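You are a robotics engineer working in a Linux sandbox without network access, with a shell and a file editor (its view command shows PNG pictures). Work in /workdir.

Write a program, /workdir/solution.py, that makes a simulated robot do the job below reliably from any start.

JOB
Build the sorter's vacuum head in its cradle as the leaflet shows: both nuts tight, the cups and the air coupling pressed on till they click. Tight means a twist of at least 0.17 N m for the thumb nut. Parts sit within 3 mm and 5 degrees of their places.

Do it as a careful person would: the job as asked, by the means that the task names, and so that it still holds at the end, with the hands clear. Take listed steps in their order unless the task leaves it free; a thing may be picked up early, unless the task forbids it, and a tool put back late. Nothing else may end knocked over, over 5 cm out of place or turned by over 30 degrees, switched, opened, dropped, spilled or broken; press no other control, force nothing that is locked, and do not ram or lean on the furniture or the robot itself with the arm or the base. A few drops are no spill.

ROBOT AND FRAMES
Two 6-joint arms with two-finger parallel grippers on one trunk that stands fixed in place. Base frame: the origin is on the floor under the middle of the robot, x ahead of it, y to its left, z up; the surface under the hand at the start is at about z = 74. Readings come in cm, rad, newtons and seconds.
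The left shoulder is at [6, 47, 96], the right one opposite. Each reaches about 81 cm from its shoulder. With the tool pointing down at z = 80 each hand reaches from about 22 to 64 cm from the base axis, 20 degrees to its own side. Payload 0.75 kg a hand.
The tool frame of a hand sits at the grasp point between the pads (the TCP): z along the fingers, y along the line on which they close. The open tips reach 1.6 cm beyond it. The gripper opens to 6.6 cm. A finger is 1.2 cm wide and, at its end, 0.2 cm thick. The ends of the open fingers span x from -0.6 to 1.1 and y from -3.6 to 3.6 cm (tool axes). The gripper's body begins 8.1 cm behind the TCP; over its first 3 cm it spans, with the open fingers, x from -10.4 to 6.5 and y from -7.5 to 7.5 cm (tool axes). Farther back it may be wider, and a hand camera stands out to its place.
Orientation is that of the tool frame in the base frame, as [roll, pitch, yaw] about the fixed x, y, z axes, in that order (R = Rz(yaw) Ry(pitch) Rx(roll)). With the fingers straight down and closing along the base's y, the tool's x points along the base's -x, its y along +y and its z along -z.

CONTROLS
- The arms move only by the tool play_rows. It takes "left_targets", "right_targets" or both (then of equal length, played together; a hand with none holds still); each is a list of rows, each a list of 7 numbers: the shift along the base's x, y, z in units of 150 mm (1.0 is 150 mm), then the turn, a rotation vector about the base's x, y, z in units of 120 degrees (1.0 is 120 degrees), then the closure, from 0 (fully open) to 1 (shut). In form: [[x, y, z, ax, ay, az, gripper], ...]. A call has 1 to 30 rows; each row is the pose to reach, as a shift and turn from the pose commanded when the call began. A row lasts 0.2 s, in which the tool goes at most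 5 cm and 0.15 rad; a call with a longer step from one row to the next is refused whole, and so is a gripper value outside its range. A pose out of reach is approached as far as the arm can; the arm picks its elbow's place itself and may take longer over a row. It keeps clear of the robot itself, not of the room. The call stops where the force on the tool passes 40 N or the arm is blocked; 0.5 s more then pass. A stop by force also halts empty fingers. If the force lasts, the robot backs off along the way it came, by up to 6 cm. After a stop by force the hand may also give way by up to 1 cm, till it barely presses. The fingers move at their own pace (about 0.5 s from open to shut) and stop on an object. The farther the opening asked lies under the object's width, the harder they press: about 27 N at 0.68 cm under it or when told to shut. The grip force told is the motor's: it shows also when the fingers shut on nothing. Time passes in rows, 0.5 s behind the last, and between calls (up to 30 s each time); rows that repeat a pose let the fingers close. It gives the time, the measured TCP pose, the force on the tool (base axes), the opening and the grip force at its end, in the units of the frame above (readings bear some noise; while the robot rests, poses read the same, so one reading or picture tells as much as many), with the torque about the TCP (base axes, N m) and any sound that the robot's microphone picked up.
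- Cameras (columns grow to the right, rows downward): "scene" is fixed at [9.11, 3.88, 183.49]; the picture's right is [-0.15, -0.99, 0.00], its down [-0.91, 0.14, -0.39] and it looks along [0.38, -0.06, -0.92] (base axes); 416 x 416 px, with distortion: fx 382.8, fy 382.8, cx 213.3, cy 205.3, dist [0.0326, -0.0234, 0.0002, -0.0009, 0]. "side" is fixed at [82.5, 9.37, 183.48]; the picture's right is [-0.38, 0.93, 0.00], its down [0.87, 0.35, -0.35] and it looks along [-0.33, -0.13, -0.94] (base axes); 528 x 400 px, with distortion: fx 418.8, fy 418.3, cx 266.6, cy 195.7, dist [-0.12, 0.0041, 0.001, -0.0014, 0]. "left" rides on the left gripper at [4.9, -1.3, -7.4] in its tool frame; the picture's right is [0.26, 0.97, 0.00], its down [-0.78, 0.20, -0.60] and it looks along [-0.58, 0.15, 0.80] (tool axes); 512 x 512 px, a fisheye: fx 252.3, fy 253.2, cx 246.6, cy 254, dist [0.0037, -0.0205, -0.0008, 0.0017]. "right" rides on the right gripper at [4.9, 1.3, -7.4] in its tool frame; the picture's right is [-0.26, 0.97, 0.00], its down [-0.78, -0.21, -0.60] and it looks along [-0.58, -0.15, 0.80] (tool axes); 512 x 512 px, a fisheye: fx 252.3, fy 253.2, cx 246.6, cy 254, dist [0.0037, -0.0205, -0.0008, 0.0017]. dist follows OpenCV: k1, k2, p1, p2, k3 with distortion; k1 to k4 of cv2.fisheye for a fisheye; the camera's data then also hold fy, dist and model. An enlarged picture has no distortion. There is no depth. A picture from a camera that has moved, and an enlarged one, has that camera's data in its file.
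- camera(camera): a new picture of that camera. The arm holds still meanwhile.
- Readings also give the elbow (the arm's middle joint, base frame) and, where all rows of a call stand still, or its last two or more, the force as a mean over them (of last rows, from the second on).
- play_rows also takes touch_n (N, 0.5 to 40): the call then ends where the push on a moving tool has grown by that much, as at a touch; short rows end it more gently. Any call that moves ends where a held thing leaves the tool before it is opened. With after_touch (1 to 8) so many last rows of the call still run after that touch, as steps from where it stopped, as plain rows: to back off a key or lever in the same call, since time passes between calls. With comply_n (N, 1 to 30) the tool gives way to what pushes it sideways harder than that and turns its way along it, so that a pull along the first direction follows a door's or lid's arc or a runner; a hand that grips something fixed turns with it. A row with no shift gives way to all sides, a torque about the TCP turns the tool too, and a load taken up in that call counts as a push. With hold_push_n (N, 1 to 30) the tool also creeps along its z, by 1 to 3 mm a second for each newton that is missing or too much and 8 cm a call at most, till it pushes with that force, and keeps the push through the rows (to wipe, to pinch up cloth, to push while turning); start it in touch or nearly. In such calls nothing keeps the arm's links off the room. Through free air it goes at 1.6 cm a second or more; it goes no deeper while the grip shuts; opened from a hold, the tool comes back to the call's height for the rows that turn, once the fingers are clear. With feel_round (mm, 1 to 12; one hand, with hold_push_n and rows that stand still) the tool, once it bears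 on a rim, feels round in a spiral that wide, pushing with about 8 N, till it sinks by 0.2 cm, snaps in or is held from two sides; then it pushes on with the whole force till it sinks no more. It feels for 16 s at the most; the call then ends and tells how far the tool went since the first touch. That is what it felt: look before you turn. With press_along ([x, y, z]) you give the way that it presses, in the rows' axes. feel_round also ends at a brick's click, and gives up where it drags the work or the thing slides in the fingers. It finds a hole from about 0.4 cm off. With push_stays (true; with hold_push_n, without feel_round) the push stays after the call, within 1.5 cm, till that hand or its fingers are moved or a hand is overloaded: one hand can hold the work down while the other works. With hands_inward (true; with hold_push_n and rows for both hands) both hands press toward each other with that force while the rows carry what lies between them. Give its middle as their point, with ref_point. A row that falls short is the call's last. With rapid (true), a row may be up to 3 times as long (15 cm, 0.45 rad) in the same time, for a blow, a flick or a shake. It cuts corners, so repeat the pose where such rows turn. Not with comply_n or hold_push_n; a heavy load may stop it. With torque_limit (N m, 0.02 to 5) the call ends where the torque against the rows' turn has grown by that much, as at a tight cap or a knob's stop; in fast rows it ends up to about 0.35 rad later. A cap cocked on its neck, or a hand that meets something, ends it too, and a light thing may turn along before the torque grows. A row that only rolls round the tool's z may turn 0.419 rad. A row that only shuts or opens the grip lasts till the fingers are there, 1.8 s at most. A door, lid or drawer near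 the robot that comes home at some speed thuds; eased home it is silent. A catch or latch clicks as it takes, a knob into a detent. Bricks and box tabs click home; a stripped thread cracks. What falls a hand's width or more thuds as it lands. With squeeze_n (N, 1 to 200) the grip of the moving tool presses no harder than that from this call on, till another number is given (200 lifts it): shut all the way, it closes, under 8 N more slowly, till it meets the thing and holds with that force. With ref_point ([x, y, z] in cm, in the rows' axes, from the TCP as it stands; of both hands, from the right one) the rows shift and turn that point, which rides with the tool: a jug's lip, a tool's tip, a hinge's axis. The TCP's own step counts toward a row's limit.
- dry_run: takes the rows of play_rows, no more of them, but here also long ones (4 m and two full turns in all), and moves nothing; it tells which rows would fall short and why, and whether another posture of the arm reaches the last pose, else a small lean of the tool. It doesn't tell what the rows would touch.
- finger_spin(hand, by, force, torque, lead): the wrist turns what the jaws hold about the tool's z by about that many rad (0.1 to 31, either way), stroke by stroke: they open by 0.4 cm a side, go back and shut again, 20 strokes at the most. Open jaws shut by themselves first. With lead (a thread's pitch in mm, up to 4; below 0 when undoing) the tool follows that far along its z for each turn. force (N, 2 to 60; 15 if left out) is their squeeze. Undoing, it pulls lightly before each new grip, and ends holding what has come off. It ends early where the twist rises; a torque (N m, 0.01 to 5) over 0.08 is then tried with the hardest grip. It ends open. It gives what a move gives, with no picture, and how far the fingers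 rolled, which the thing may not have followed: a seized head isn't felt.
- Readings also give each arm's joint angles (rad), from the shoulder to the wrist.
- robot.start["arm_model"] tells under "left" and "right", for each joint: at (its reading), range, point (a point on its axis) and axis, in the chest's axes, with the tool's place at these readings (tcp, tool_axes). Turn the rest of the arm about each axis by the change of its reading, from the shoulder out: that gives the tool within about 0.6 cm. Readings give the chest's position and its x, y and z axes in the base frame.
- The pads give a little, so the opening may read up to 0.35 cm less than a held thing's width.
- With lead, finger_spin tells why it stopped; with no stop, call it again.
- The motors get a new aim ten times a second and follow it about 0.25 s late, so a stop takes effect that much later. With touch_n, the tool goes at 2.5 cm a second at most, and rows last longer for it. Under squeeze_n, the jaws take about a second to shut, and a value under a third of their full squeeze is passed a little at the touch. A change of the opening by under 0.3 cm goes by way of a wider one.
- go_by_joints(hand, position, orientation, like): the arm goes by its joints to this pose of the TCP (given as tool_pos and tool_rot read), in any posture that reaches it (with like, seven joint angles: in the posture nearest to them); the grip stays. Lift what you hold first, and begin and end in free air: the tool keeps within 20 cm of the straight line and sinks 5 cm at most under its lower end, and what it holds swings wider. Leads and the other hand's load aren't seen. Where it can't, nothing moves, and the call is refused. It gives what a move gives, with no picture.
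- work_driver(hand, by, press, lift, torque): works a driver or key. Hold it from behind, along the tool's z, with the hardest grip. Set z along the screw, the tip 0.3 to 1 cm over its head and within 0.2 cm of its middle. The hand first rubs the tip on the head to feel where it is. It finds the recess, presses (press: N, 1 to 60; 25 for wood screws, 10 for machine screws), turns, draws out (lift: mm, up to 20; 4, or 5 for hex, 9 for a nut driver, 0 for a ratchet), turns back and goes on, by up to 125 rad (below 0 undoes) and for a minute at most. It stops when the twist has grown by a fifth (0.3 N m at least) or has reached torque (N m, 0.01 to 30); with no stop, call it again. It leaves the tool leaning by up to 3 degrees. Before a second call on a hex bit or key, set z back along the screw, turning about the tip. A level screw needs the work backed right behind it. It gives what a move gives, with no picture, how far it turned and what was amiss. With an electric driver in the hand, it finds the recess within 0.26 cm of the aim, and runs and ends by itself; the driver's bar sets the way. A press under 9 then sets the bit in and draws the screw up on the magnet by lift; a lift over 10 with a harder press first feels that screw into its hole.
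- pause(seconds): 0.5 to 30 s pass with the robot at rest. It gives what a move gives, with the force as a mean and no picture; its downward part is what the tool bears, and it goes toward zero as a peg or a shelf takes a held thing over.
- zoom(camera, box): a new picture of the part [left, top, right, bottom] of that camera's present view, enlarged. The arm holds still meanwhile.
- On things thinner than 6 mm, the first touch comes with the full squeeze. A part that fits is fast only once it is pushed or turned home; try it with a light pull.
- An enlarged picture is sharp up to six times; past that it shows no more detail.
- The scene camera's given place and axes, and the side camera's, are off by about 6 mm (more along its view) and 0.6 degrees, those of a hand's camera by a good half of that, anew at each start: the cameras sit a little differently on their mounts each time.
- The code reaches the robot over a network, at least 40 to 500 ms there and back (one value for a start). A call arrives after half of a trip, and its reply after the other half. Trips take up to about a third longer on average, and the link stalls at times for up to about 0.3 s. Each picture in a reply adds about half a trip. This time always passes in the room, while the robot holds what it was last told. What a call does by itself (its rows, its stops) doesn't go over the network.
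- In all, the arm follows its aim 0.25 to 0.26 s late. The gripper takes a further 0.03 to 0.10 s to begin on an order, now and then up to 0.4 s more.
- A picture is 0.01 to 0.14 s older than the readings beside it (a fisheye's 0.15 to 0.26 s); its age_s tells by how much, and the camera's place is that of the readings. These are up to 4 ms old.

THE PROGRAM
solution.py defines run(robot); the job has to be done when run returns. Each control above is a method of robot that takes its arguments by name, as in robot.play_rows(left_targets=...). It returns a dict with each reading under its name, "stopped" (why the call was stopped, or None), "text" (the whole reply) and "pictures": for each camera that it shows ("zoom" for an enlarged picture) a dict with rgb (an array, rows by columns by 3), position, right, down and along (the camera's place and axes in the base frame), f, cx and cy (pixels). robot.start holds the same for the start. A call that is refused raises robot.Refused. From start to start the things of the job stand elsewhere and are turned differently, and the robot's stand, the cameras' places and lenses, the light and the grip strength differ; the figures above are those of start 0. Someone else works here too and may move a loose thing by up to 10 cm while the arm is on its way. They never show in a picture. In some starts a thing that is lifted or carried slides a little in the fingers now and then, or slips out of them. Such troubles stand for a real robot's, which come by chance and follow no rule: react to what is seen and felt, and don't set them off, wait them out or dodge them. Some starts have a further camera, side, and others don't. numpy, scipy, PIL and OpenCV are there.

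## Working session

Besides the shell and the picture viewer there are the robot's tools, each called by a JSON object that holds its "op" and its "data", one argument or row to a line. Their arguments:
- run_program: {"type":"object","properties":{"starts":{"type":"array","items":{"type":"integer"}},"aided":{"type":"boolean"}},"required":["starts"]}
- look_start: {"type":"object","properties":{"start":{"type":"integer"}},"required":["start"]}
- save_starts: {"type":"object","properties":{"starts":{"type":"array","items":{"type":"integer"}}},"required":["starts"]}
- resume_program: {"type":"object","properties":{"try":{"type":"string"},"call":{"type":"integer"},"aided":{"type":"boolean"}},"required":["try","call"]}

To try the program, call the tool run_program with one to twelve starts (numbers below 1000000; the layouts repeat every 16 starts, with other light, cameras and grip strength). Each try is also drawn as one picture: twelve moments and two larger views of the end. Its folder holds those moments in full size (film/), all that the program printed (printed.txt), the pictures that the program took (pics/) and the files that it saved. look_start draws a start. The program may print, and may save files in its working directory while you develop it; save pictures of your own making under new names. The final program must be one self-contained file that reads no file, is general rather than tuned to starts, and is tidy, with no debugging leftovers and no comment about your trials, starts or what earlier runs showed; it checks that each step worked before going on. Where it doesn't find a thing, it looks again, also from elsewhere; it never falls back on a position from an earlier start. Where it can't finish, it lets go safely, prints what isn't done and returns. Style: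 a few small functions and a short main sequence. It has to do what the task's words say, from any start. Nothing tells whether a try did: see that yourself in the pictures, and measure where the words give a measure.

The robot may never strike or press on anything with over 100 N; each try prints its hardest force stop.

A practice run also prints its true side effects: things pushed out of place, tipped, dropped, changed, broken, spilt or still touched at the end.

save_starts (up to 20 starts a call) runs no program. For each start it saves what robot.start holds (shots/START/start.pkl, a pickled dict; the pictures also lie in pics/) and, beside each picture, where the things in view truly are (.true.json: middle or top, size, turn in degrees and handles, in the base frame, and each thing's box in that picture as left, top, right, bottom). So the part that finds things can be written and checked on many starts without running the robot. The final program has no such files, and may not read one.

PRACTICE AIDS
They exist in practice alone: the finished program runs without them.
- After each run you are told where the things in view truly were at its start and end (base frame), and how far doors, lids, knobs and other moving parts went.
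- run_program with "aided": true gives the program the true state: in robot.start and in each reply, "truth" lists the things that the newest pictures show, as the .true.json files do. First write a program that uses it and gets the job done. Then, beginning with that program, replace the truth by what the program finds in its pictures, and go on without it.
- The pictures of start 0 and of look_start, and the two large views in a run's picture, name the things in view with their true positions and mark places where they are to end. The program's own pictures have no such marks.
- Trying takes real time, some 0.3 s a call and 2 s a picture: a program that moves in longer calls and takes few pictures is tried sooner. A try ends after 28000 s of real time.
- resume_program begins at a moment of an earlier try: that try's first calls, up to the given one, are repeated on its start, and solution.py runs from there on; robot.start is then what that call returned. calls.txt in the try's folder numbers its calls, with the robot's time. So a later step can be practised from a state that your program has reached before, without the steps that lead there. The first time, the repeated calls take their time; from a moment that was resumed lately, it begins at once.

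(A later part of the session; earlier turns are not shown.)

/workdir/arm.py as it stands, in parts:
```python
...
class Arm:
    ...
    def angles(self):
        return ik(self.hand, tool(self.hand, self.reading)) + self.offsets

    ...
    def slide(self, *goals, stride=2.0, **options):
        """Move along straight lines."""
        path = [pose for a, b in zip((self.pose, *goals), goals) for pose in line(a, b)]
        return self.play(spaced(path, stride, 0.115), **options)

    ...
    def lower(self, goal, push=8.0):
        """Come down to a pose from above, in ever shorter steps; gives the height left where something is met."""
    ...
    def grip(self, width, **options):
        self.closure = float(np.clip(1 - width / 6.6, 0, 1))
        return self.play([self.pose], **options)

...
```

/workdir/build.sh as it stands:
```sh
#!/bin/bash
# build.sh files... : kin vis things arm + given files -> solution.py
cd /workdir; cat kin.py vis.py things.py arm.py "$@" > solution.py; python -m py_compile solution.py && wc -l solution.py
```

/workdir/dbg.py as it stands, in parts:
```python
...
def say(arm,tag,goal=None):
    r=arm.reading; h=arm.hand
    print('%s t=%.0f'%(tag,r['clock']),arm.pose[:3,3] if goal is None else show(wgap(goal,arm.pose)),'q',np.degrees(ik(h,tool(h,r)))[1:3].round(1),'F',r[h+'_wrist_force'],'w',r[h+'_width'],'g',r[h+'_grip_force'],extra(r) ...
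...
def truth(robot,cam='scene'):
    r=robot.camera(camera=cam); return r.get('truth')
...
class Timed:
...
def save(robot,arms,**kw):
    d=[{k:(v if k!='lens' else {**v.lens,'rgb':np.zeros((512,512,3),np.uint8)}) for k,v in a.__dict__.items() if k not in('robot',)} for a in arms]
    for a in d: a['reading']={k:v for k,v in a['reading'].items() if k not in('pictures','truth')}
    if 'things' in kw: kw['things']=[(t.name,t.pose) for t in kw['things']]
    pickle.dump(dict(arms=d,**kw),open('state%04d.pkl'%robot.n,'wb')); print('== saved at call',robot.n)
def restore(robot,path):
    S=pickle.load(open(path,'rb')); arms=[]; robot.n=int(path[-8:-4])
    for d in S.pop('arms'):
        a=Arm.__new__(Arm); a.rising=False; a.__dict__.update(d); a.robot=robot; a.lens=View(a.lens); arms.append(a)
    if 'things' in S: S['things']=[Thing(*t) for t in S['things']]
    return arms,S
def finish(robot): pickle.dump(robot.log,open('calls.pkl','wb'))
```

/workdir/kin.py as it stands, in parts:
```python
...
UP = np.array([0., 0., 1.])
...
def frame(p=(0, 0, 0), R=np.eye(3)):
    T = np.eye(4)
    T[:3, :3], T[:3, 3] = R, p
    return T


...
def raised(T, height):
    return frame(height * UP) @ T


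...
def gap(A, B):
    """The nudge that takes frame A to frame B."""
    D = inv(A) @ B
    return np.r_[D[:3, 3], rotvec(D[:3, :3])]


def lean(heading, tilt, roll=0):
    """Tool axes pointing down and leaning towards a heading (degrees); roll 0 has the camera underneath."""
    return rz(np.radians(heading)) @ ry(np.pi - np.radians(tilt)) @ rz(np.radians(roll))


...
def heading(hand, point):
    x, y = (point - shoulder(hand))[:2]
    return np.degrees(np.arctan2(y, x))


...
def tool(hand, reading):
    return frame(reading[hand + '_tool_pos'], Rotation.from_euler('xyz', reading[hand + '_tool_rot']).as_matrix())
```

View /workdir/start0/pics/000_scene.png

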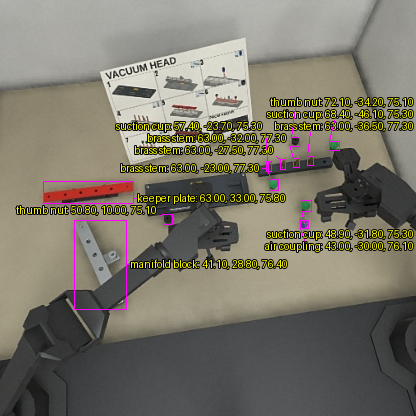

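```bash
cd /workdir && cat > x7.py <<'E'
def nuts(robot): return [(t['centre'],t['tilt'],t['yaw']) for t in truth(robot,'side') if 'nut' in t['name'] and abs(t['centre'][0]-57)<3]
def twist(arm): return float(np.array(arm.reading[arm.hand+'_moment'])@arm.pose[:3,2])
def roll(arm,angle,step=0.4,width=None,**options):
    if width is not None: arm.closure=float(1-width/6.6)
    n=int(np.ceil(abs(angle)/step)); axis=tool(arm.hand,arm.reading)[:3,2]
    rows=[[0,0,0,*(axis*angle*(i+1)/n/np.radians(120)),arm.closure] for i in range(n)]
    arm.reading=arm.robot.play_rows(**{arm.hand+'_targets':np.array(rows).tolist()},**options)
def run(robot):
    robot=Timed(robot)
    arms,S=restore(robot,'/workdir/runs/013_start0/state0243.pkl'); left,right=arms; things=S['things']; block=things[1]; part=things[12]
    try:
      print(nuts(robot))
      at=part.at+1.4*UP
      def pose(r): return frame(at,lean(heading('left',at),9,r))@frame((0,0,-0.9))
      left.slide(left.pose); say(left,'same',pose(0))
      left.grip(3.8); say(left,'open',pose(0))
      left.slide(raised(pose(0),2)); say(left,'up',pose(0)); left.slide(raised(pose(0),2)); say(left,'up',pose(0))
      left.lower(pose(0)); say(left,'low',pose(0)); print(nuts(robot))
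      roll(left,-1.2); say(left,'back',pose(-69))
      for i in range(16):
        left.grip(0,squeeze_n=8); say(left,'shut',pose(-69)); t0=twist(left)
        roll(left,2.4,0.2,torque_limit=0.15); say(left,'turned',pose(69)); print('  twist %.3f %.3f roll %.2f'%(t0,twist(left),left.angles[5]),nuts(robot))
        left.grip(3.6)
        roll(left,-1.2-left.angles[5]); say(left,'back',pose(-69))
        if norm(gap(left.pose,pose(-69))[:3])>.25: left.slide(pose(-69)); say(left,'fix',pose(-69))
      save(robot,arms,things=things)
    finally: finish(robot)
E
./build.sh dbg.py job0.py x7.py
```

```text
743 solution.py
```

{"op": "resume_program", "data": {
  "try": "runs/013_start0",
  "call": 243,
  "aided": true
}}

```text
start 0: the program ran to its end; ended at 652 s after 105 calls; force stops 0; side effects: none; picture: runs/014_start0/film.png
truly, at the start (base frame, cm): manifold block middle [41.1, 28.8, 76.4], turned -159.0 degrees; brass stem middle [63.0, -23.0, 77.3], turned -90.0 degrees; brass stem middle [63.0, -27.5, 77.3], turned -90.0 degrees; brass stem middle [63.0, -32.0, 77.3], turned -90.0 degrees; brass stem middle [63.0, -36.5, 77.3], turned -90.0 degrees; keeper plate middle [63.0, 33.0, 75.8], turned -90.0 degrees; suction cup middle [48.9, -31.8, 75.3], turned -180.0 degrees; suction cup middle [42.6, -8.8, 75.3], turned -57.0 degrees; suction cup middle [68.4, -46.1, 75.3], turned 12.0 degrees; suction cup middle [57.4, -23.7, 75.3], turned 107.0 degrees; thumb nut middle [72.1, -34.2, 75.1], turned 6.0 degrees; thumb nut middle [50.8, 10.0, 75.1], turned 170.0 degrees; air coupling middle [43.0, -30.0, 76.1], turned 42.0 degrees
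truly, at the end (base frame, cm): manifold block middle [59.0, -0.1, 77.6], turned -90.0 degrees; brass stem middle [57.0, 2.2, 78.9], turned -34.0 degrees; brass stem middle [57.0, -7.0, 78.9], turned -55.0 degrees; brass stem middle [57.0, 6.8, 78.9], turned -31.0 degrees; brass stem middle [57.0, -2.4, 78.9], turned -79.0 degrees; keeper plate middle [57.0, -0.1, 78.0], turned -89.0 degrees; suction cup middle [48.9, -31.8, 75.3], turned -180.0 degrees; suction cup middle [42.6, -8.8, 75.3], turned -57.0 degrees; suction cup middle [68.4, -46.1, 75.3], turned 12.0 degrees; suction cup middle [57.4, -23.7, 75.3], turned 107.0 degrees; thumb nut middle [72.1, -34.2, 75.1], turned 6.0 degrees; thumb nut middle [56.9, 11.7, 79.5], turned -94.0 degrees; air coupling middle [61.4, -0.1, 78.8], turned 98.0 degrees; leaflet middle [84.3, 0.7, 87.3], turned -81.0 degrees
0.04 0.25 -0.97 | 0.9 0.6 0.6] q [62.1 37.7] F [11.1, -7.3, 1.8] w 3.58 g 0.4 
shut t=600 [-0.06 0.28 -0.96 | 0.9 0.6 0.7] q [61.9 38.2] F [10.9, -6.7, -1.7] w 3.4 g 6.7 
turned t=603 [0.01 0.40 -0.73 | -7.6 8.7 72.8] q [63.8 33.9] F [-4.0, 2.7, -0.2] w 3.08 g 4.6 stopped in row 7 (left hand): the torque grew by the amount asked
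  twist -0.042 0.042 roll -0.06 [([56.8, 11.8, 79.7], 3, -156.0)]
back t=606 [0.13 0.28 -0.11 | 1.5 2.1 1.0] q [64.6 31. ] F [-5.6, 3.6, 0.6] w 3.67 g 0.0 
fix t=607 [0.00 0.32 -0.97 | 0.5 0.4 0.6] q [61.6 38.9] F [12.8, -7.9, 1.7] w 3.69 g 0.0 
shut t=613 [-0.04 0.32 -0.96 | 0.4 0.5 0.4] q [61.5 39. ] F [2.9, -1.5, -1.2] w 3.44 g 6.5 
turned t=615 [-0.05 0.38 -0.78 | -9.6 8.9 82.9] q [62.2 37.1] F [-1.9, 1.1, -0.1] w 2.85 g 4.8 stopped in row 6 (left hand): the torque grew by the amount asked
  twist -0.020 0.071 roll -0.24 [([56.9, 11.8, 79.7], 2, 139.0)]
back t=618 [-0.03 0.24 -0.16 | 0.9 1.4 1.0] q [62.5 35.3] F [-6.7, 3.7, 2.3] w 3.63 g 0.1 
fix t=620 [0.02 0.21 -0.55 | 0.4 0.5 0.7] q [61.5 38.2] F [9.0, -4.4, 5.3] w 3.67 g 1.0 
shut t=625 [0.00 0.30 -0.56 | 0.3 0.6 0.4] q [61.3 38.6] F [6.7, -3.3, 3.8] w 3.44 g 5.4 
turned t=629 [0.13 0.16 -0.13 | 0.5 3.7 1.5] q [66.6 27.1] F [-1.7, 2.0, 1.5] w 2.29 g 6.4 
  twist 0.039 -0.036 roll 1.19 [([56.9, 11.7, 79.6], 1, 56.0)]
back t=632 [-0.13 0.10 -0.16 | 2.4 4.5 0.2] q [70.4 19.5] F [-2.0, 0.9, 1.8] w 3.58 g 0.0 
shut t=635 [-0.03 -0.09 -0.25 | 1.9 3.9 0.3] q [69.5 21.4] F [11.3, -7.5, 2.8] w 2.29 g 6.2 
turned t=636 [-0.05 0.00 -0.29 | -7.7 10.2 99.9] q [70.6 19.3] F [8.0, -6.0, 2.9] w 2.29 g 5.8 left hand out of reach, approached as far as the arm can: row 4 (row 4: joint 2 at its end (1 is at the shoulder); short by 0.3 cm and 0.14 rad)
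  twist 0.010 -0.008 roll -0.55 [([56.9, 11.8, 79.6], 0, 19.0)]
back t=639 [-0.09 0.32 -0.19 | 3.2 4.2 -0.0] q [70.3 19.6] F [-2.0, 1.0, 0.6] w 3.58 g 0.0 
fix t=640 [-0.09 0.31 -0.99 | 0.8 1.0 -0.1] q [62.1 37.8] F [13.6, -7.4, 0.1] w 3.61 g 1.3 
shut t=646 [-0.11 0.34 -0.96 | 0.6 0.9 0.1] q [61.7 38.5] F [6.2, -4.4, -2.3] w 3.42 g 7.1 
turned t=649 [0.26 0.47 -0.34 | 1.4 4.7 1.6] q [70.  20.5] F [4.9, -1.9, 1.4] w 2.25 g 7.3 
  twist 0.040 -0.052 roll 1.19 [([56.9, 11.7, 79.5], 0, -94.0)]
back t=652 [-0.05 0.04 -0.03 | 9.2 -0.8 -68.1] q [71.2 17.5] F [-7.2, 4.9, 1.2] w 3.55 g 0.1 left hand out of reach, approached as far as the arm can: row 4 (row 4: joint 2 at its end (1 is at the shoulder); short by 0.2 cm and 0.401 rad)
== saved at call 348
```

```bash
cd /workdir && cut -c1-260 runs/014_start0/printed.txt | head -90; grep -n "leaflet" runs/013_start0/*.txt | head
```

```text
[([57.1, 11.8, 80.0], 0, 122.0)]
same t=445 [0.65 -0.33 0.50 | -0.9 -0.9 -1.2] q [61.7 36. ] F [4.0, -7.8, 12.2] w 2.22 g 26.8 
open t=446 [0.86 0.50 -0.25 | -0.5 -0.3 -0.3] q [62.  36.9] F [0.9, -4.1, 4.2] w 3.85 g 1.2 
up t=447 [-0.02 1.26 -0.57 | 1.5 1.9 -0.6] q [61.5 38.1] F [9.2, -6.6, -3.6] w 3.84 g 0.5 
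up t=448 [0.15 0.40 1.80 | 0.5 0.4 0.7] q [60.1 36.4] F [1.5, 0.5, -4.5] w 3.83 g 0.1 
low t=453 [0.04 -0.09 0.07 | -0.0 0.1 -0.2] q [61.1 37.9] F [-8.7, 5.5, 1.9] w 3.83 g 0.0 
[([57.1, 11.8, 80.0], 0, 113.0)]
back t=454 [0.26 0.13 -0.01 | 1.5 -0.1 -0.2] q [62.4 35.4] F [-12.0, 7.8, 1.0] w 3.83 g 0.0 
shut t=456 [0.33 0.08 -0.04 | 1.6 0.1 -0.0] q [63.2 33.8] F [-6.6, 4.6, 1.5] w 2.42 g 7.0 
turned t=459 [-0.02 -0.17 -0.42 | 2.1 2.7 1.0] q [67.3 26.2] F [-12.5, 7.3, -0.6] w 2.23 g 4.9 
  twist 0.042 -0.064 roll 1.18 [([56.8, 11.9, 80.0], 2, -24.0)]
back t=463 [-0.11 0.28 -0.75 | 7.9 1.3 -34.6] q [69.8 21.8] F [4.0, -2.8, 2.1] w 3.61 g 0.0 left hand out of reach, approached as far as the arm can: row 5 (row 5: joint 2 at its end (1 is at the shoulder); short by 0.2 cm and 0.192 rad)
fix t=465 [0.27 -0.26 0.59 | 0.7 -0.6 0.6] q [61.8 35.6] F [14.7, -10.2, -1.5] w 3.63 g 0.0 
shut t=466 [0.22 -0.09 0.56 | 0.8 -0.5 0.8] q [61.5 36.2] F [6.8, -4.6, 0.5] w 2.42 g 6.4 
turned t=470 [0.11 -0.34 1.62 | 0.2 4.5 9.5] q [70.8 15.3] F [-4.8, 1.9, -1.5] w 2.33 g 7.1 left hand out of reach, approached as far as the arm can: row 12 (row 12: joint 2 at its end (1 is at the shoulder); short by 0.2 cm and 0.14 rad)
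  twist -0.001 -0.053 roll 1.04 [([57.0, 11.6, 80.8], 2, -160.0)]
back t=472 [0.10 0.08 0.68 | 11.2 -3.3 -92.5] q [70.8 16.9] F [7.1, -4.5, -2.9] w 3.61 g 0.0 left hand out of reach, approached as far as the arm can: row 2 (row 2: joint 2 at its end (1 is at the shoulder); short by 0.2 cm and 0.122 rad)
fix t=476 [-0.02 0.13 -0.11 | 3.5 0.9 0.7] q [64.7 31. ] F [1.7, -0.5, -2.6] w 3.61 g 0.1 
shut t=478 [-0.07 -0.11 0.21 | 3.2 0.5 0.7] q [64.3 31.2] F [13.7, -10.3, -0.2] w 2.31 g 7.4 
turned t=481 [-0.05 0.03 0.58 | 0.8 5.2 24.4] q [71.3 16.2] F [2.9, -1.7, -3.2] w 2.29 g 6.3 left hand out of reach, approached as far as the arm can: row 11 (row 11: joint 2 at its end (1 is at the shoulder); short by 0.2 cm and 0.192 rad)
  twist 0.025 -0.038 roll 0.77 [([56.9, 11.8, 80.1], 1, 80.0)]
back t=484 [-0.11 0.30 0.61 | 10.9 0.0 -63.9] q [71.6 15.5] F [-2.3, 2.5, -0.8] w 3.58 g 0.1 left hand out of reach, approached as far as the arm can: row 3 (row 3: joint 2 at its end (1 is at the shoulder); short by 0.2 cm and 0.332 rad)
fix t=487 [-0.08 0.10 -0.49 | 2.6 0.2 0.0] q [62.9 35.2] F [0.6, -0.6, -2.6] w 3.58 g 0.0 
shut t=488 [-0.04 -0.12 -0.36 | 2.2 -0.3 0.4] q [62.6 35.7] F [5.2, -2.8, 1.0] w 2.37 g 7.5 
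turned t=492 [0.04 -0.02 0.32 | 2.9 3.2 1.5] q [69.8 19.7] F [2.1, -2.2, -1.7] w 2.29 g 5.9 
  twist 0.038 -0.022 roll 1.17 [([56.8, 11.7, 80.6], 4, -52.0)]
back t=494 [-0.08 0.08 0.71 | 11.3 -0.5 -60.6] q [70.4 17.7] F [3.2, -1.4, 0.6] w 3.58 g 0.0 left hand out of reach, approached as far as the arm can: row 4 (row 4: joint 2 at its end (1 is at the shoulder); short by 0.3 cm and 0.262 rad)
fix t=497 [-0.29 0.00 -0.92 | 2.0 0.5 0.1] q [62.5 36.8] F [5.3, -4.3, -0.9] w 3.61 g 0.6 
shut t=503 [-0.36 0.08 -0.89 | 2.1 0.8 0.2] q [62.6 36.6] F [-5.9, 3.7, -3.5] w 3.39 g 5.2 
turned t=506 [-0.01 0.25 -0.33 | 2.6 4.6 2.1] q [71.6 17.2] F [-5.8, 4.2, -0.6] w 2.15 g 7.3 
  twist 0.007 -0.035 roll 1.17 [([56.8, 11.8, 80.0], 3, -164.0)]
back t=509 [-0.29 0.03 -0.61 | 12.3 -3.7 -109.7] q [70.8 19.4] F [-3.4, 3.0, -0.9] w 3.64 g 0.0 left hand out of reach, approached as far as the arm can: row 2 (row 2: joint 2 at its end (1 is at the shoulder); short by 0.2 cm and 0.332 rad)
fix t=513 [0.03 0.23 -0.55 | 2.9 1.7 0.4] q [65.4 30.2] F [15.3, -9.1, -0.7] w 3.64 g 0.2 
shut t=515 [-0.02 -0.04 -0.40 | 2.8 1.3 0.5] q [65.3 30.2] F [0.3, 0.6, 1.0] w 2.21 g 7.0 
turned t=518 [-0.31 -0.09 0.11 | 1.7 5.3 13.1] q [71.2 17.2] F [-6.8, 3.7, -2.7] w 2.21 g 6.3 left hand out of reach, approached as far as the arm can: row 12 (row 12: joint 2 at its end (1 is at the shoulder); short by 0.2 cm and 0.192 rad)
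  twist -0.023 -0.051 roll 0.97 [([56.5, 11.8, 80.4], 6, 68.0)]
back t=521 [-0.30 0.22 0.20 | 11.1 -0.5 -76.5] q [71.2 17.2] F [-4.7, 3.7, 0.4] w 3.6 g 0.1 left hand out of reach, approached as far as the arm can: row 3 (row 3: joint 2 at its end (1 is at the shoulder); short by 0.2 cm and 0.244 rad)
fix t=524 [-0.16 0.23 -0.92 | 2.6 0.9 0.3] q [63.5 34.8] F [13.6, -9.0, -0.5] w 3.61 g 0.2 
shut t=530 [-0.29 0.29 -0.80 | 2.7 1.0 0.7] q [63.  35.6] F [-3.9, 1.5, -4.5] w 3.31 g 5.2 
turned t=533 [-0.13 0.35 -0.40 | 2.0 5.2 9.5] q [70.2 20.2] F [-3.4, 1.5, 0.7] w 2.13 g 8.5 left hand out of reach, approached as far as the arm can: row 12 (row 12: joint 2 at its end (1 is at the shoulder); short by 0.2 cm and 0.14 rad)
  twist -0.031 -0.045 roll 1.04 [([56.6, 11.8, 80.1], 4, -25.0)]
back t=536 [-0.08 0.45 0.38 | 10.3 -0.3 -71.5] q [71.1 17. ] F [-2.6, 1.0, 1.4] w 3.61 g 0.0 left hand out of reach, approached as far as the arm can: row 3 (row 3: joint 2 at its end (1 is at the shoulder); short by 0.2 cm and 0.122 rad)
fix t=539 [-0.37 0.08 -0.91 | 2.1 0.7 0.5] q [62.4 37.1] F [9.6, -6.2, -0.5] w 3.61 g 0.1 
shut t=544 [-0.41 0.15 -0.90 | 2.1 0.9 0.9] q [62.4 37.1] F [-6.4, 3.7, -2.8] w 3.34 g 7.6 
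turned t=548 [0.10 0.39 -0.66 | 2.8 4.4 2.6] q [71.4 18.4] F [8.0, -4.5, 2.2] w 2.17 g 5.7 
  twist -0.054 -0.049 roll 1.17 [([56.9, 11.8, 79.7], 1, -163.0)]
back t=551 [-0.27 0.28 -0.72 | 10.9 -0.5 -75.5] q [70.7 19.8] F [7.7, -4.3, 2.3] w 3.55 g 0.1 left hand out of reach, approached as far as the arm can: row 3 (row 3: joint 2 at its end (1 is at the shoulder); short by 0.2 cm and 0.14 rad)
fix t=554 [-0.26 0.14 -0.84 | 2.7 1.0 0.2] q [63.6 34.6] F [4.5, -2.6, -2.3] w 3.57 g 0.1 
shut t=560 [-0.26 0.16 -0.79 | 2.8 1.1 0.4] q [63.6 34.3] F [2.7, -1.6, -4.3] w 3.3 g 6.6 
turned t=563 [-0.11 0.23 0.22 | 0.2 6.5 24.6] q [71.2 17.1] F [-6.8, 4.4, -0.7] w 2.15 g 5.3 left hand out of reach, approached as far as the arm can: row 11 (row 11: joint 2 at its end (1 is at the shoulder); short by 0.2 cm and 0.192 rad)
  twist 0.012 -0.043 roll 0.78 [([56.8, 11.6, 80.6], 3, 75.0)]
back t=566 [-0.38 0.26 -0.14 | 8.5 1.6 -49.5] q [71.2 17.7] F [-3.6, 3.7, 0.2] w 3.55 g 0.0 left hand out of reach, approached as far as the arm can: row 3 (row 3: joint 2 at its end (1 is at the shoulder); short by 0.2 cm and 0.07 rad)
fix t=568 [-0.09 0.22 -0.79 | 2.3 0.4 0.5] q [62.8 36.1] F [14.7, -9.2, -2.1] w 3.55 g 0.3 
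shut t=574 [-0.14 0.20 -0.66 | 2.4 0.3 0.8] q [62.5 36.3] F [-0.8, 0.4, -3.0] w 3.45 g 5.1 
turned t=577 [-0.02 -0.03 0.59 | 1.5 4.6 9.6] q [71.2 16.4] F [-2.4, 1.7, 0.4] w 2.34 g 6.3 left hand out of reach, approached as far as the arm can: row 12 (row 12: joint 2 at its end (1 is at the shoulder); short by 0.3 cm and 0.14 rad)
  twist -0.035 -0.037 roll 1.04 [([56.9, 11.7, 79.7], 1, -20.0)]
back t=580 [-0.21 0.25 0.59 | 9.0 0.8 -53.6] q [71.4 15.9] F [-3.3, 1.4, 0.6] w 3.64 g 0.0 left hand out of reach, approached as far as the arm can: row 4 (row 4: joint 2 at its end (1 is at the shoulder); short by 0.2 cm and 0.192 rad)
fix t=583 [-0.18 0.08 -0.95 | 1.9 0.7 -0.0] q [62.9 36.1] F [12.4, -6.3, 1.6] w 3.67 g 1.3 
shut t=588 [-0.25 0.17 -0.93 | 1.9 0.6 0.4] q [62.3 37.3] F [7.6, -4.1, -1.1] w 3.38 g 7.3 
turned t=591 [-0.20 0.36 -0.76 | -6.9 7.8 73.4] q [63.7 34.1] F [4.5, -2.8, 0.6] w 2.53 g 3.4 stopped in row 8 (left hand): the torque grew by the amount asked
  twist -0.028 0.197 roll -0.08 [([57.0, 11.8, 79.6], 0, -103.0)]
back t=594 [-0.01 0.32 0.16 | 3.0 1.5 0.7] q [64.5 30.8] F [-12.4, 8.2, 1.1] w 3.58 g 0.0 
fix t=595 [-0.04 0.25 -0.97 | 0.9 0.6 0.6] q [62.1 37.7] F [11.1, -7.3, 1.8] w 3.58 g 0.4 
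shut t=600 [-0.06 0.28 -0.96 | 0.9 0.6 0.7] q [61.9 38.2] F [10.9, -6.7, -1.7] w 3.4 g 6.7 
turned t=603 [0.01 0.40 -0.73 | -7.6 8.7 72.8] q [63.8 33.9] F [-4.0, 2.7, -0.2] w 3.08 g 4.6 stopped in row 7 (left hand): the torque grew by the amount asked
  twist -0.042 0.042 roll -0.06 [([56.8, 11.8, 79.7], 3, -156.0)]
back t=606 [0.13 0.28 -0.11 | 1.5 2.1 1.0] q [64.6 31. ] F [-5.6, 3.6, 0.6] w 3.67 g 0.0 
fix t=607 [0.00 0.32 -0.97 | 0.5 0.4 0.6] q [61.6 38.9] F [12.8, -7.9, 1.7] w 3.69 g 0.0 
shut t=613 [-0.04 0.32 -0.96 | 0.4 0.5 0.4] q [61.5 39. ] F [2.9, -1.5, -1.2] w 3.44 g 6.5 
turned t=615 [-0.05 0.38 -0.78 | -9.6 8.9 82.9] q [62.2 37.1] F [-1.9, 1.1, -0.1] w 2.85 g 4.8 stopped in row 6 (left hand): the torque grew by the amount asked
  twist -0.020 0.071 roll -0.24 [([56.9, 11.8, 79.7], 2, 139.0)]
back t=618 [-0.03 0.24 -0.16 | 0.9 1.4 1.0] q [62.5 35.3] F [-6.7, 3.7, 2.3] w 3.63 g 0.1 
fix t=620 [0.02 0.21 -0.55 | 0.4 0.5 0.7] q [61.5 38.2] F [9.0, -4.4, 5.3] w 3.67 g 1.0 
shut t=625 [0.00 0.30 -0.56 | 0.3 0.6 0.4] q [61.3 38.6] F [6.7, -3.3, 3.8] w 3.44 g 5.4 
turned t=629 [0.13 0.16 -0.13 | 0.5 3.7 1.5] q [66.6 27.1] F [-1.7, 2.0, 1.5] w 2.29 g 6.4 
  twist 0.039 -0.036 roll 1.19 [([56.9, 11.7, 79.6], 1, 56.0)]
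back t=632 [-0.13 0.10 -0.16 | 2.4 4.5 0.2] q [70.4 19.5] F [-2.0, 0.9, 1.8] w 3.58 g 0.0 
shut t=635 [-0.03 -0.09 -0.25 | 1.9 3.9 0.3] q [69.5 21.4] F [11.3, -7.5, 2.8] w 2.29 g 6.2 
turned t=636 [-0.05 0.00 -0.29 | -7.7 10.2 99.9] q [70.6 19.3] F [8.0, -6.0, 2.9] w 2.29 g 5.8 left hand out of reach, approached as far as the arm can: row 4 (row 4: joint 2 at its end (1 is at the shoulder); short by 0.3 cm and 0.14 rad)
  twist 0.010 -0.008 roll -0.55 [([56.9, 11.8, 79.6], 0, 19.0)]
back t=639 [-0.09 0.32 -0.19 | 3.2 4.2 -0.0] q [70.3 19.6] F [-2.0, 1.0, 0.6] w 3.58 g 0.0 
fix t=640 [-0.09 0.31 -0.99 | 0.8 1.0 -0.1] q [62.1 37.8] F [13.6, -7.4, 0.1] w 3.61 g 1.3 
shut t=646 [-0.11 0.34 -0.96 | 0.6 0.9 0.1] q [61.7 38.5] F [6.2, -4.4, -2.3] w 3.42 g 7.1 
turned t=649 [0.26 0.47 -0.34 | 1.4 4.7 1.6] q [70.  20.5] F [4.9, -1.9, 1.4] w 2.25 g 7.3 
  twist 0.040 -0.052 roll 1.19 [([56.9, 11.7, 79.5], 0, -94.0)]
back t=652 [-0.05 0.04 -0.03 | 9.2 -0.8 -68.1] q [71.2 17.5] F [-7.2, 4.9, 1.2] w 3.55 g 0.1 left hand out of reach, approached as far as the arm can: row 4 (row 4: joint 2 at its end (1 is at the shoulder); short by 0.2 cm and 0.401 rad)
== saved at call 348
```

View /workdir/runs/014_start0/film.png

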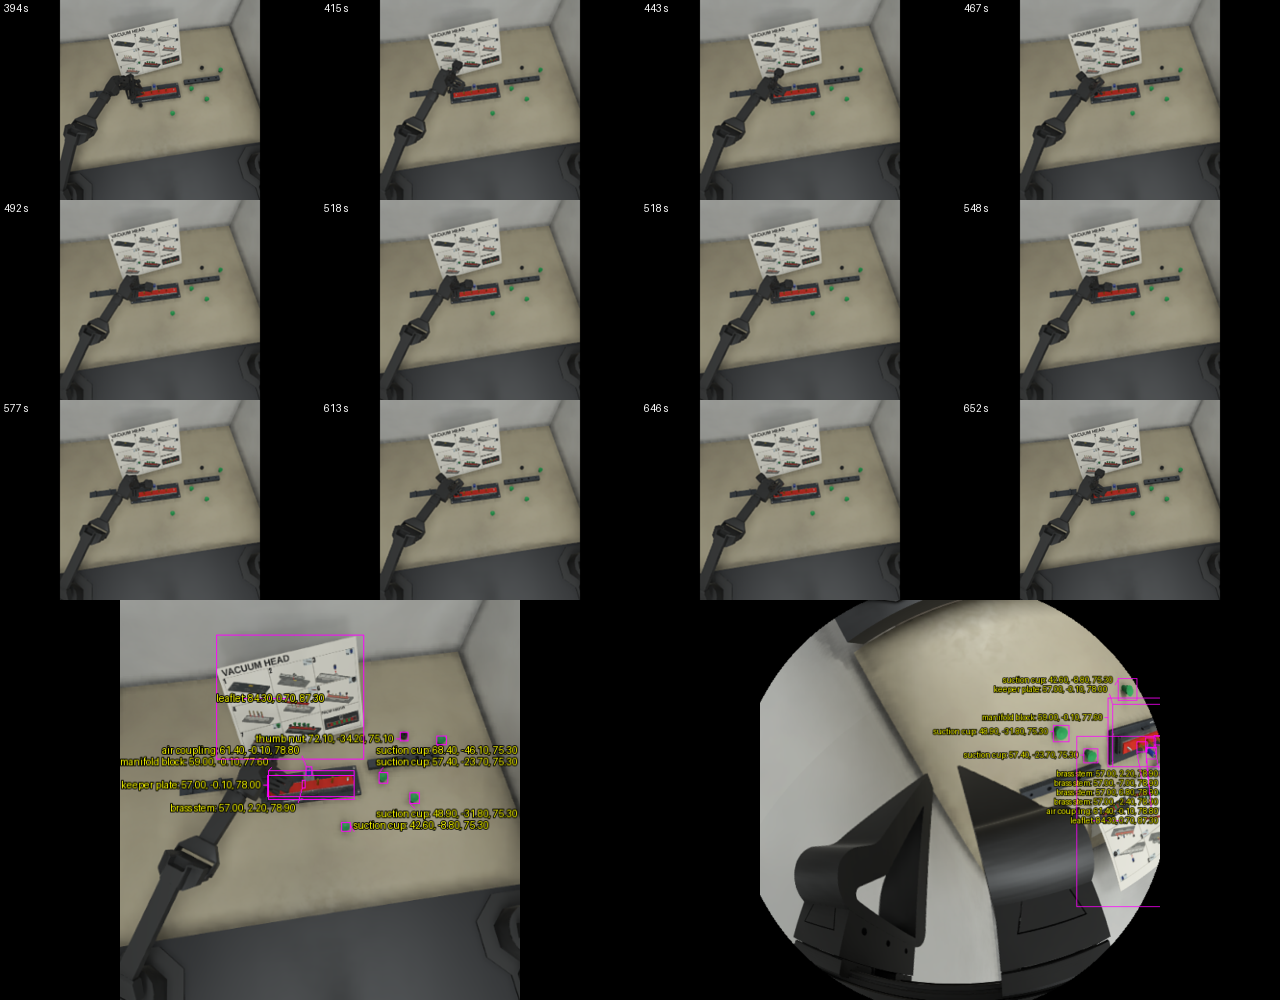

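```bash
cd /workdir && cat m1.py | head -60; ls runs; python - <<'E'
import pickle
L=pickle.load(open('runs/013_start0/calls.pkl','rb'))
for n,k,kw,out in L:
    if n in (240,241,242,244) or 'feel_round' in kw: print(n,k,{a:b for a,b in kw.items() if 'targets' not in a},'\n',out['text'],'\n')
import numpy as np
for s in range(16):
    d=pickle.load(open(f'shots/{s}/start.pkl','rb')); print(s,d['left_tool_pos'],d['left_tool_rot'],d['right_tool_pos'],d['right_tool_rot'])
E
```

```text
import json, numpy as np
def cam(n): return json.load(open(f'runs/001_start0/pics/{n:03d}_zoom.json'))
def hit(c,u,v,z):
    d=np.array(c['along'])+np.array(c['right'])*(u-c['cx'])/c['f']+np.array(c['down'])*(v-c['cy'])/c['f']
    p=np.array(c['position']); return p+d*(z-p[2])/d[2]
c=cam(8); k=528/520
for n,(u,v) in dict(b1=(108,564),b2=(64,655),b3=(448,700),b4=(412,799),lab=(242,710),e1a=(114,573),e1b=(91,625),e2a=(432,699),e2b=(413,760),m=(272,638)).items():
    print(n,hit(c,u*k,(v-520)*k,75.2).round(1))
c=cam(9)
for n,(u,v,z) in dict(s1=(785,572,77),s2=(811,872,77),h1=(788,630,77),h2=(793,687,77),h3=(798,745,77),h4=(803,805,77),port=(737,714,77.5),c1=(758,552,77),c2=(804,553,77)).items():
    print(n,hit(c,(u-520)*k,(v-520)*k,z).round(1))
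c=cam(10)
for n,(u,v,z) in dict(s1=(1149,639,76.1),s2=(1443,761,76.1)).items():
    print(n,hit(c,(u-1040)*k,(v-520)*k,z).round(1))
001_start0
003_start6
004_start0
005_start0
006_start0
006_start5
007_start0
007_start13
007_start5
007_start9
008_start0
009_start0
010_start0
011_start0
012_start0
013_start0
014_start0
240 play_rows {} 
 clock: 423.3
left_tool_pos: [57.26, 11.91, 83.54]
left_tool_rot: [-3.075, 0.126, 2.64]
left_wrist_force: [-5.9, 5.2, -1.7]
left_moment: [-0.07, -0.06, 0.01]
left_width: 2.35
left_grip_force: 26.8
left_joint angles: [0.583, 1.112, 0.0, 0.48, 0.056, 1.421, 0.072]
left_elbow: [30.72, 30.8, 104.01]
right_tool_pos: [34.15, -51.43, 105.34]
right_tool_rot: [3.128, 0.028, 3.03]
right_wrist_force: [0.0, -0.7, -0.3]
right_moment: [0.0, -0.01, 0.01]
right_width: 1.57
right_grip_force: 0.1
right_joint angles: [-0.166, -0.262, 0.0, 1.873, 0.014, 1.504, -0.056]
right_elbow: [3.98, -46.69, 126.49]
left joints allow a turn about the tool's z of: [3.142, -2.967]
chest position: [-0.0, -0.01, 95.99]
chest axes: [[1.0, 0.0, 0.0], [0.0, 1.0, 0.0], [0.0, 0.0, 1.0]]
stops so far: 1, the hardest at 40 N 

241 play_rows {} 
 clock: 424.4
left_tool_pos: [57.08, 12.06, 82.52]
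left_tool_rot: [-3.074, 0.115, 2.642]
left_wrist_force: [12.9, -8.9, -0.1]
left_moment: [0.15, 0.06, 0.01]
left_width: 2.35
left_grip_force: 26.9
left_joint angles: [0.581, 1.11, 0.0, 0.518, 0.059, 1.395, 0.07]
left_elbow: [30.72, 30.8, 104.01]
right_tool_pos: [34.15, -51.43, 105.34]
right_tool_rot: [3.128, 0.028, 3.03]
right_wrist_force: [0.0, 0.2, 0.7]
right_moment: [0.03, 0.02, -0.02]
right_width: 1.57
right_grip_force: 0.1
right_joint angles: [-0.166, -0.262, 0.0, 1.873, 0.014, 1.504, -0.056]
right_elbow: [3.98, -46.69, 126.49]
left joints allow a turn about the tool's z of: [3.142, -2.967]
chest position: [-0.0, -0.01, 95.99]
chest axes: [[1.0, 0.0, 0.0], [0.0, 1.0, 0.0], [0.0, 0.0, 1.0]]
stops so far: 1, the hardest at 40 N 

242 play_rows {'hold_push_n': 8, 'feel_round': 3, 'press_along': [0, 0, -1]} 
 clock: 443.1
left_tool_pos: [57.47, 11.93, 81.31]
left_tool_rot: [-3.062, 0.161, 2.628]
left_wrist_force: [5.4, -7.4, 12.9]
left_mean force: [0.51, -0.44, 8.81]
left_moment: [0.23, 0.2, -0.05]
left_width: 2.22
left_grip_force: 27.4
left_joint angles: [0.576, 1.079, 0.0, 0.625, 0.073, 1.274, 0.04]
left_elbow: [30.49, 31.09, 104.91]
right_tool_pos: [34.15, -51.43, 105.35]
right_tool_rot: [3.128, 0.028, 3.03]
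right_wrist_force: [0.2, 0.4, 0.8]
right_mean force: [0.21, 0.0, 0.04]
right_moment: [0.01, 0.01, -0.02]
right_width: 1.57
right_grip_force: 0.1
right_joint angles: [-0.166, -0.262, 0.0, 1.873, 0.014, 1.504, -0.056]
right_elbow: [3.98, -46.69, 126.49]
left joints allow a turn about the tool's z of: [2.967, -2.967]
the left tool went since the first touch: [0.18, -0.07, -0.16]
chest position: [-0.03, -0.02, 95.99]
chest axes: [[1.0, 0.0, 0.0003], [0.0, 1.0, 0.0001], [-0.0003, -0.0001, 1.0]]
stops so far: 1, the hardest at 40 N 

244 finger_spin {'hand': 'left', 'by': 8, 'force': 15, 'lead': 1.0, 'torque': 0.22} 
 clock: 472.5
left_tool_pos: [56.88, 12.26, 80.5]
left_tool_rot: [3.058, -0.119, -0.417]
left_wrist_force: [2.5, -0.9, 1.1]
left_moment: [0.14, 0.13, 0.01]
left_width: 2.42
left_grip_force: 12.9
left_joint angles: [0.578, 1.084, 0.0, 0.637, 0.066, 1.29, -3.0]
left_elbow: [30.5, 31.01, 104.81]
right_tool_pos: [34.15, -51.43, 105.36]
right_tool_rot: [3.128, 0.028, 3.03]
right_wrist_force: [0.2, -0.9, 0.2]
right_moment: [0.02, 0.01, -0.02]
right_width: 1.57
right_grip_force: 0.1
right_joint angles: [-0.166, -0.262, 0.0, 1.873, 0.016, 1.504, -0.056]
right_elbow: [3.98, -46.69, 126.49]
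chest position: [-0.0, -0.01, 95.99]
chest axes: [[1.0, 0.0, 0.0], [0.0, 1.0, 0.0], [0.0, 0.0, 1.0]]
stops so far: 1, the hardest at 40 N
fingers rolled: 2.67
strokes: 5
stopped: the arm has no room for the strokes 

278 play_rows {'hold_push_n': 14, 'feel_round': 3, 'press_along': [0, 0, -1]} 
 clock: 594.0
left_tool_pos: [35.16, 50.09, 108.81]
left_tool_rot: [-3.072, 0.073, -2.899]
left_wrist_force: [1.9, 0.8, 1.4]
left_mean force: [1.56, 0.26, 0.14]
left_moment: [0.01, 0.17, -0.03]
left_width: 3.3
left_grip_force: 0.1
left_joint angles: [-0.148, -0.267, 0.0, 1.765, 0.063, 1.566, 0.093]
left_elbow: [3.8, 46.7, 126.51]
right_tool_pos: [57.21, -6.91, 83.14]
right_tool_rot: [-3.121, 0.309, -2.435]
right_wrist_force: [-3.8, -2.6, 1.4]
right_mean force: [-0.66, -0.78, 5.25]
right_moment: [0.14, -0.14, 0.02]
right_width: 2.52
right_grip_force: 26.8
right_joint angles: [0.667, 1.065, 0.0, 0.611, -0.01, 1.157, -0.033]
right_elbow: [28.9, -28.99, 105.31]
right joints allow a turn about the tool's z of: [2.967, -2.967]
the right tool went since the first touch: [0.28, 0.18, -0.1]
chest position: [-0.0, -0.01, 95.99]
chest axes: [[1.0, 0.0, 0.0001], [0.0, 1.0, 0.0], [-0.0001, 0.0, 1.0]]
heard: snap
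stops so far: 1, the hardest at 40 N
stopped in row 3 (right hand): it sank and bears again, or is held from two sides; the commanded pose is now the measured one 

0 [35.12, 1.88, 95.46] [3.126, -0.01, 3.136] [36.65, -31.53, 99.05] [-3.135, -0.012, -3.14]
1 [35.07, 2.82, 100.08] [3.126, -0.01, 3.135] [33.94, -24.47, 105.92] [-3.131, -0.01, -3.142]
2 [28.02, 7.2, 107.95] [3.126, -0.007, 3.138] [40.41, -33.33, 97.83] [-3.14, -0.014, -3.138]
3 [34.76, 5.88, 102.65] [3.126, -0.01, 3.136] [34.1, -34.1, 108.68] [-3.136, -0.012, 3.142]
4 [27.97, 7.03, 106.35] [3.127, -0.009, 3.136] [36.88, -19.51, 99.76] [-3.131, -0.009, -3.138]
5 [34.83, 5.49, 101.83] [3.126, -0.008, 3.136] [37.42, -29.52, 104.96] [-3.135, -0.014, -3.14]
6 [34.99, 3.91, 98.83] [3.128, -0.011, 3.136] [37.06, -36.6, 99.71] [-3.134, -0.012, -3.14]
7 [27.61, 8.44, 108.2] [3.129, -0.007, 3.137] [34.06, -24.17, 107.07] [-3.133, -0.01, -3.14]
8 [34.35, 7.93, 102.81] [3.128, -0.009, 3.136] [32.69, -26.06, 104.22] [-3.135, -0.009, 3.14]
9 [34.93, 4.62, 102.58] [3.128, -0.009, 3.135] [35.36, -22.26, 106.0] [-3.131, -0.011, -3.142]
10 [35.15, 1.03, 95.5] [3.128, -0.01, 3.135] [41.57, -29.27, 101.01] [-3.136, -0.014, -3.14]
11 [27.96, 7.32, 107.74] [3.128, -0.005, 3.137] [41.71, -27.82, 102.38] [-3.136, -0.014, -3.14]
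12 [28.3, 5.46, 106.69] [3.126, -0.009, 3.136] [39.31, -25.86, 104.85] [-3.135, -0.014, -3.14]
13 [28.78, 0.24, 104.64] [3.128, -0.009, 3.136] [37.37, -33.67, 103.45] [-3.14, -0.014, -3.14]
14 [35.15, -0.09, 95.52] [3.128, -0.009, 3.135] [33.39, -33.66, 102.51] [-3.136, -0.01, -3.14]
15 [35.13, 1.04, 95.42] [3.124, -0.011, 3.134] [34.1, -24.13, 103.98] [-3.133, -0.009, 3.142]
```

```bash
cd /workdir && for r in 008 009 010 011 012 013 014; do python - <<E
import pickle,os
p='runs/${r}_start0/calls.pkl'
if os.path.exists(p):
    L=pickle.load(open(p,'rb')); print('$r',L[0][0],L[-1][0],len(L))
    for n,k,kw,out in L:
        t=[l for l in out['text'].split('\n') if 'commanded' in l or 'out of reach' in l]
        if t and '$r'!='014': print('   ',n,k,t)
else: print('$r none')
E
done; head -5 runs/013_start0/calls.txt; ls runs/008_start0 runs/009_start0 runs/010_start0 | head -70; grep -n "restore(" runs/01[012]_start0/solution.py runs/009_start0/solution.py
```

```text
008 none
009 none
010 75 114 40
    78 play_rows ['right hand out of reach, approached as far as the arm can: row 2 (row 2: joint 2 at its end (1 is at the shoulder); short by 0.5 cm and 0.0 rad)']
    82 play_rows ['right hand out of reach, approached as far as the arm can: row 2 (row 2: joint 2 at its end (1 is at the shoulder); short by 0.6 cm and 0.0 rad)']
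    93 play_rows ['right hand out of reach, approached as far as the arm can: row 4 (row 4: joint 2 at its end (1 is at the shoulder); short by 0.8 cm and 0.0 rad)']
    94 play_rows ['right hand out of reach, approached as far as the arm can: row 2 (row 2: the arm is stretched; short by 1.3 cm and 0.0 rad)']
011 75 147 73
    95 play_rows ['stopped in row 3 (right hand): it sank and bears again, or is held from two sides; the commanded pose is now the measured one']
    111 play_rows ['stopped in row 3 (right hand): the force on the tool passed its limit at 40 N (the readings are from after the stop); the commanded pose is now the measured one']
    120 play_rows ['stopped in row 3 (right hand): it sank and bears again, or is held from two sides; the commanded pose is now the measured one']
012 134 221 88
    186 play_rows ['stopped in row 3 (right hand): it sank and bears again, or is held from two sides; the commanded pose is now the measured one']
    209 play_rows ['stopped in row 3 (left hand): it sank and bears again, or is held from two sides; the commanded pose is now the measured one']
013 222 282 61
    250 finger_spin ['stopped: the force on the tool changed by as much as was asked; the commanded pose is now the measured one']
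    278 play_rows ['stopped in row 3 (right hand): it sank and bears again, or is held from two sides; the commanded pose is now the measured one']
014 244 348 105
1 3.9 s play_rows
2 4.0 s zoom
3 6.9 s play_rows
4 7.1 s zoom
5 11.9 s play_rows
runs/008_start0:
calls.txt
film
film.png
o001_block.png
o002_held.png
o003_held.png
o004_held.png
o005_held.png
pics
printed.txt
solution.py
state.pkl

runs/009_start0:
calls.txt
film
film.png
o001_block.png
o002_held.png
o003_over.png
o004_in.png
o005_in.png
o006_keeper.png
o007_held.png
o008_held.png
pics
printed.txt
solution.py
state0074.pkl

runs/010_start0:
calls.pkl
calls.txt
film
film.png
pics
printed.txt
solution.py
runs/010_start0/solution.py:600:def restore(robot,path):
runs/010_start0/solution.py:608:    arms,S=restore(robot,'/workdir/runs/009_start0/state0074.pkl'); left,right=arms
runs/011_start0/solution.py:641:def restore(robot,path):
runs/011_start0/solution.py:716:    arms,S=restore(robot,'/workdir/runs/009_start0/state0074.pkl'); left,right=arms
runs/012_start0/solution.py:649:def restore(robot,path):
runs/012_start0/solution.py:732:    arms,S=restore(robot,'/workdir/runs/011_start0/state0133.pkl'); left,right=arms; things=S['things']; block=things[1]
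runs/009_start0/solution.py:599:def restore(robot,path):
```

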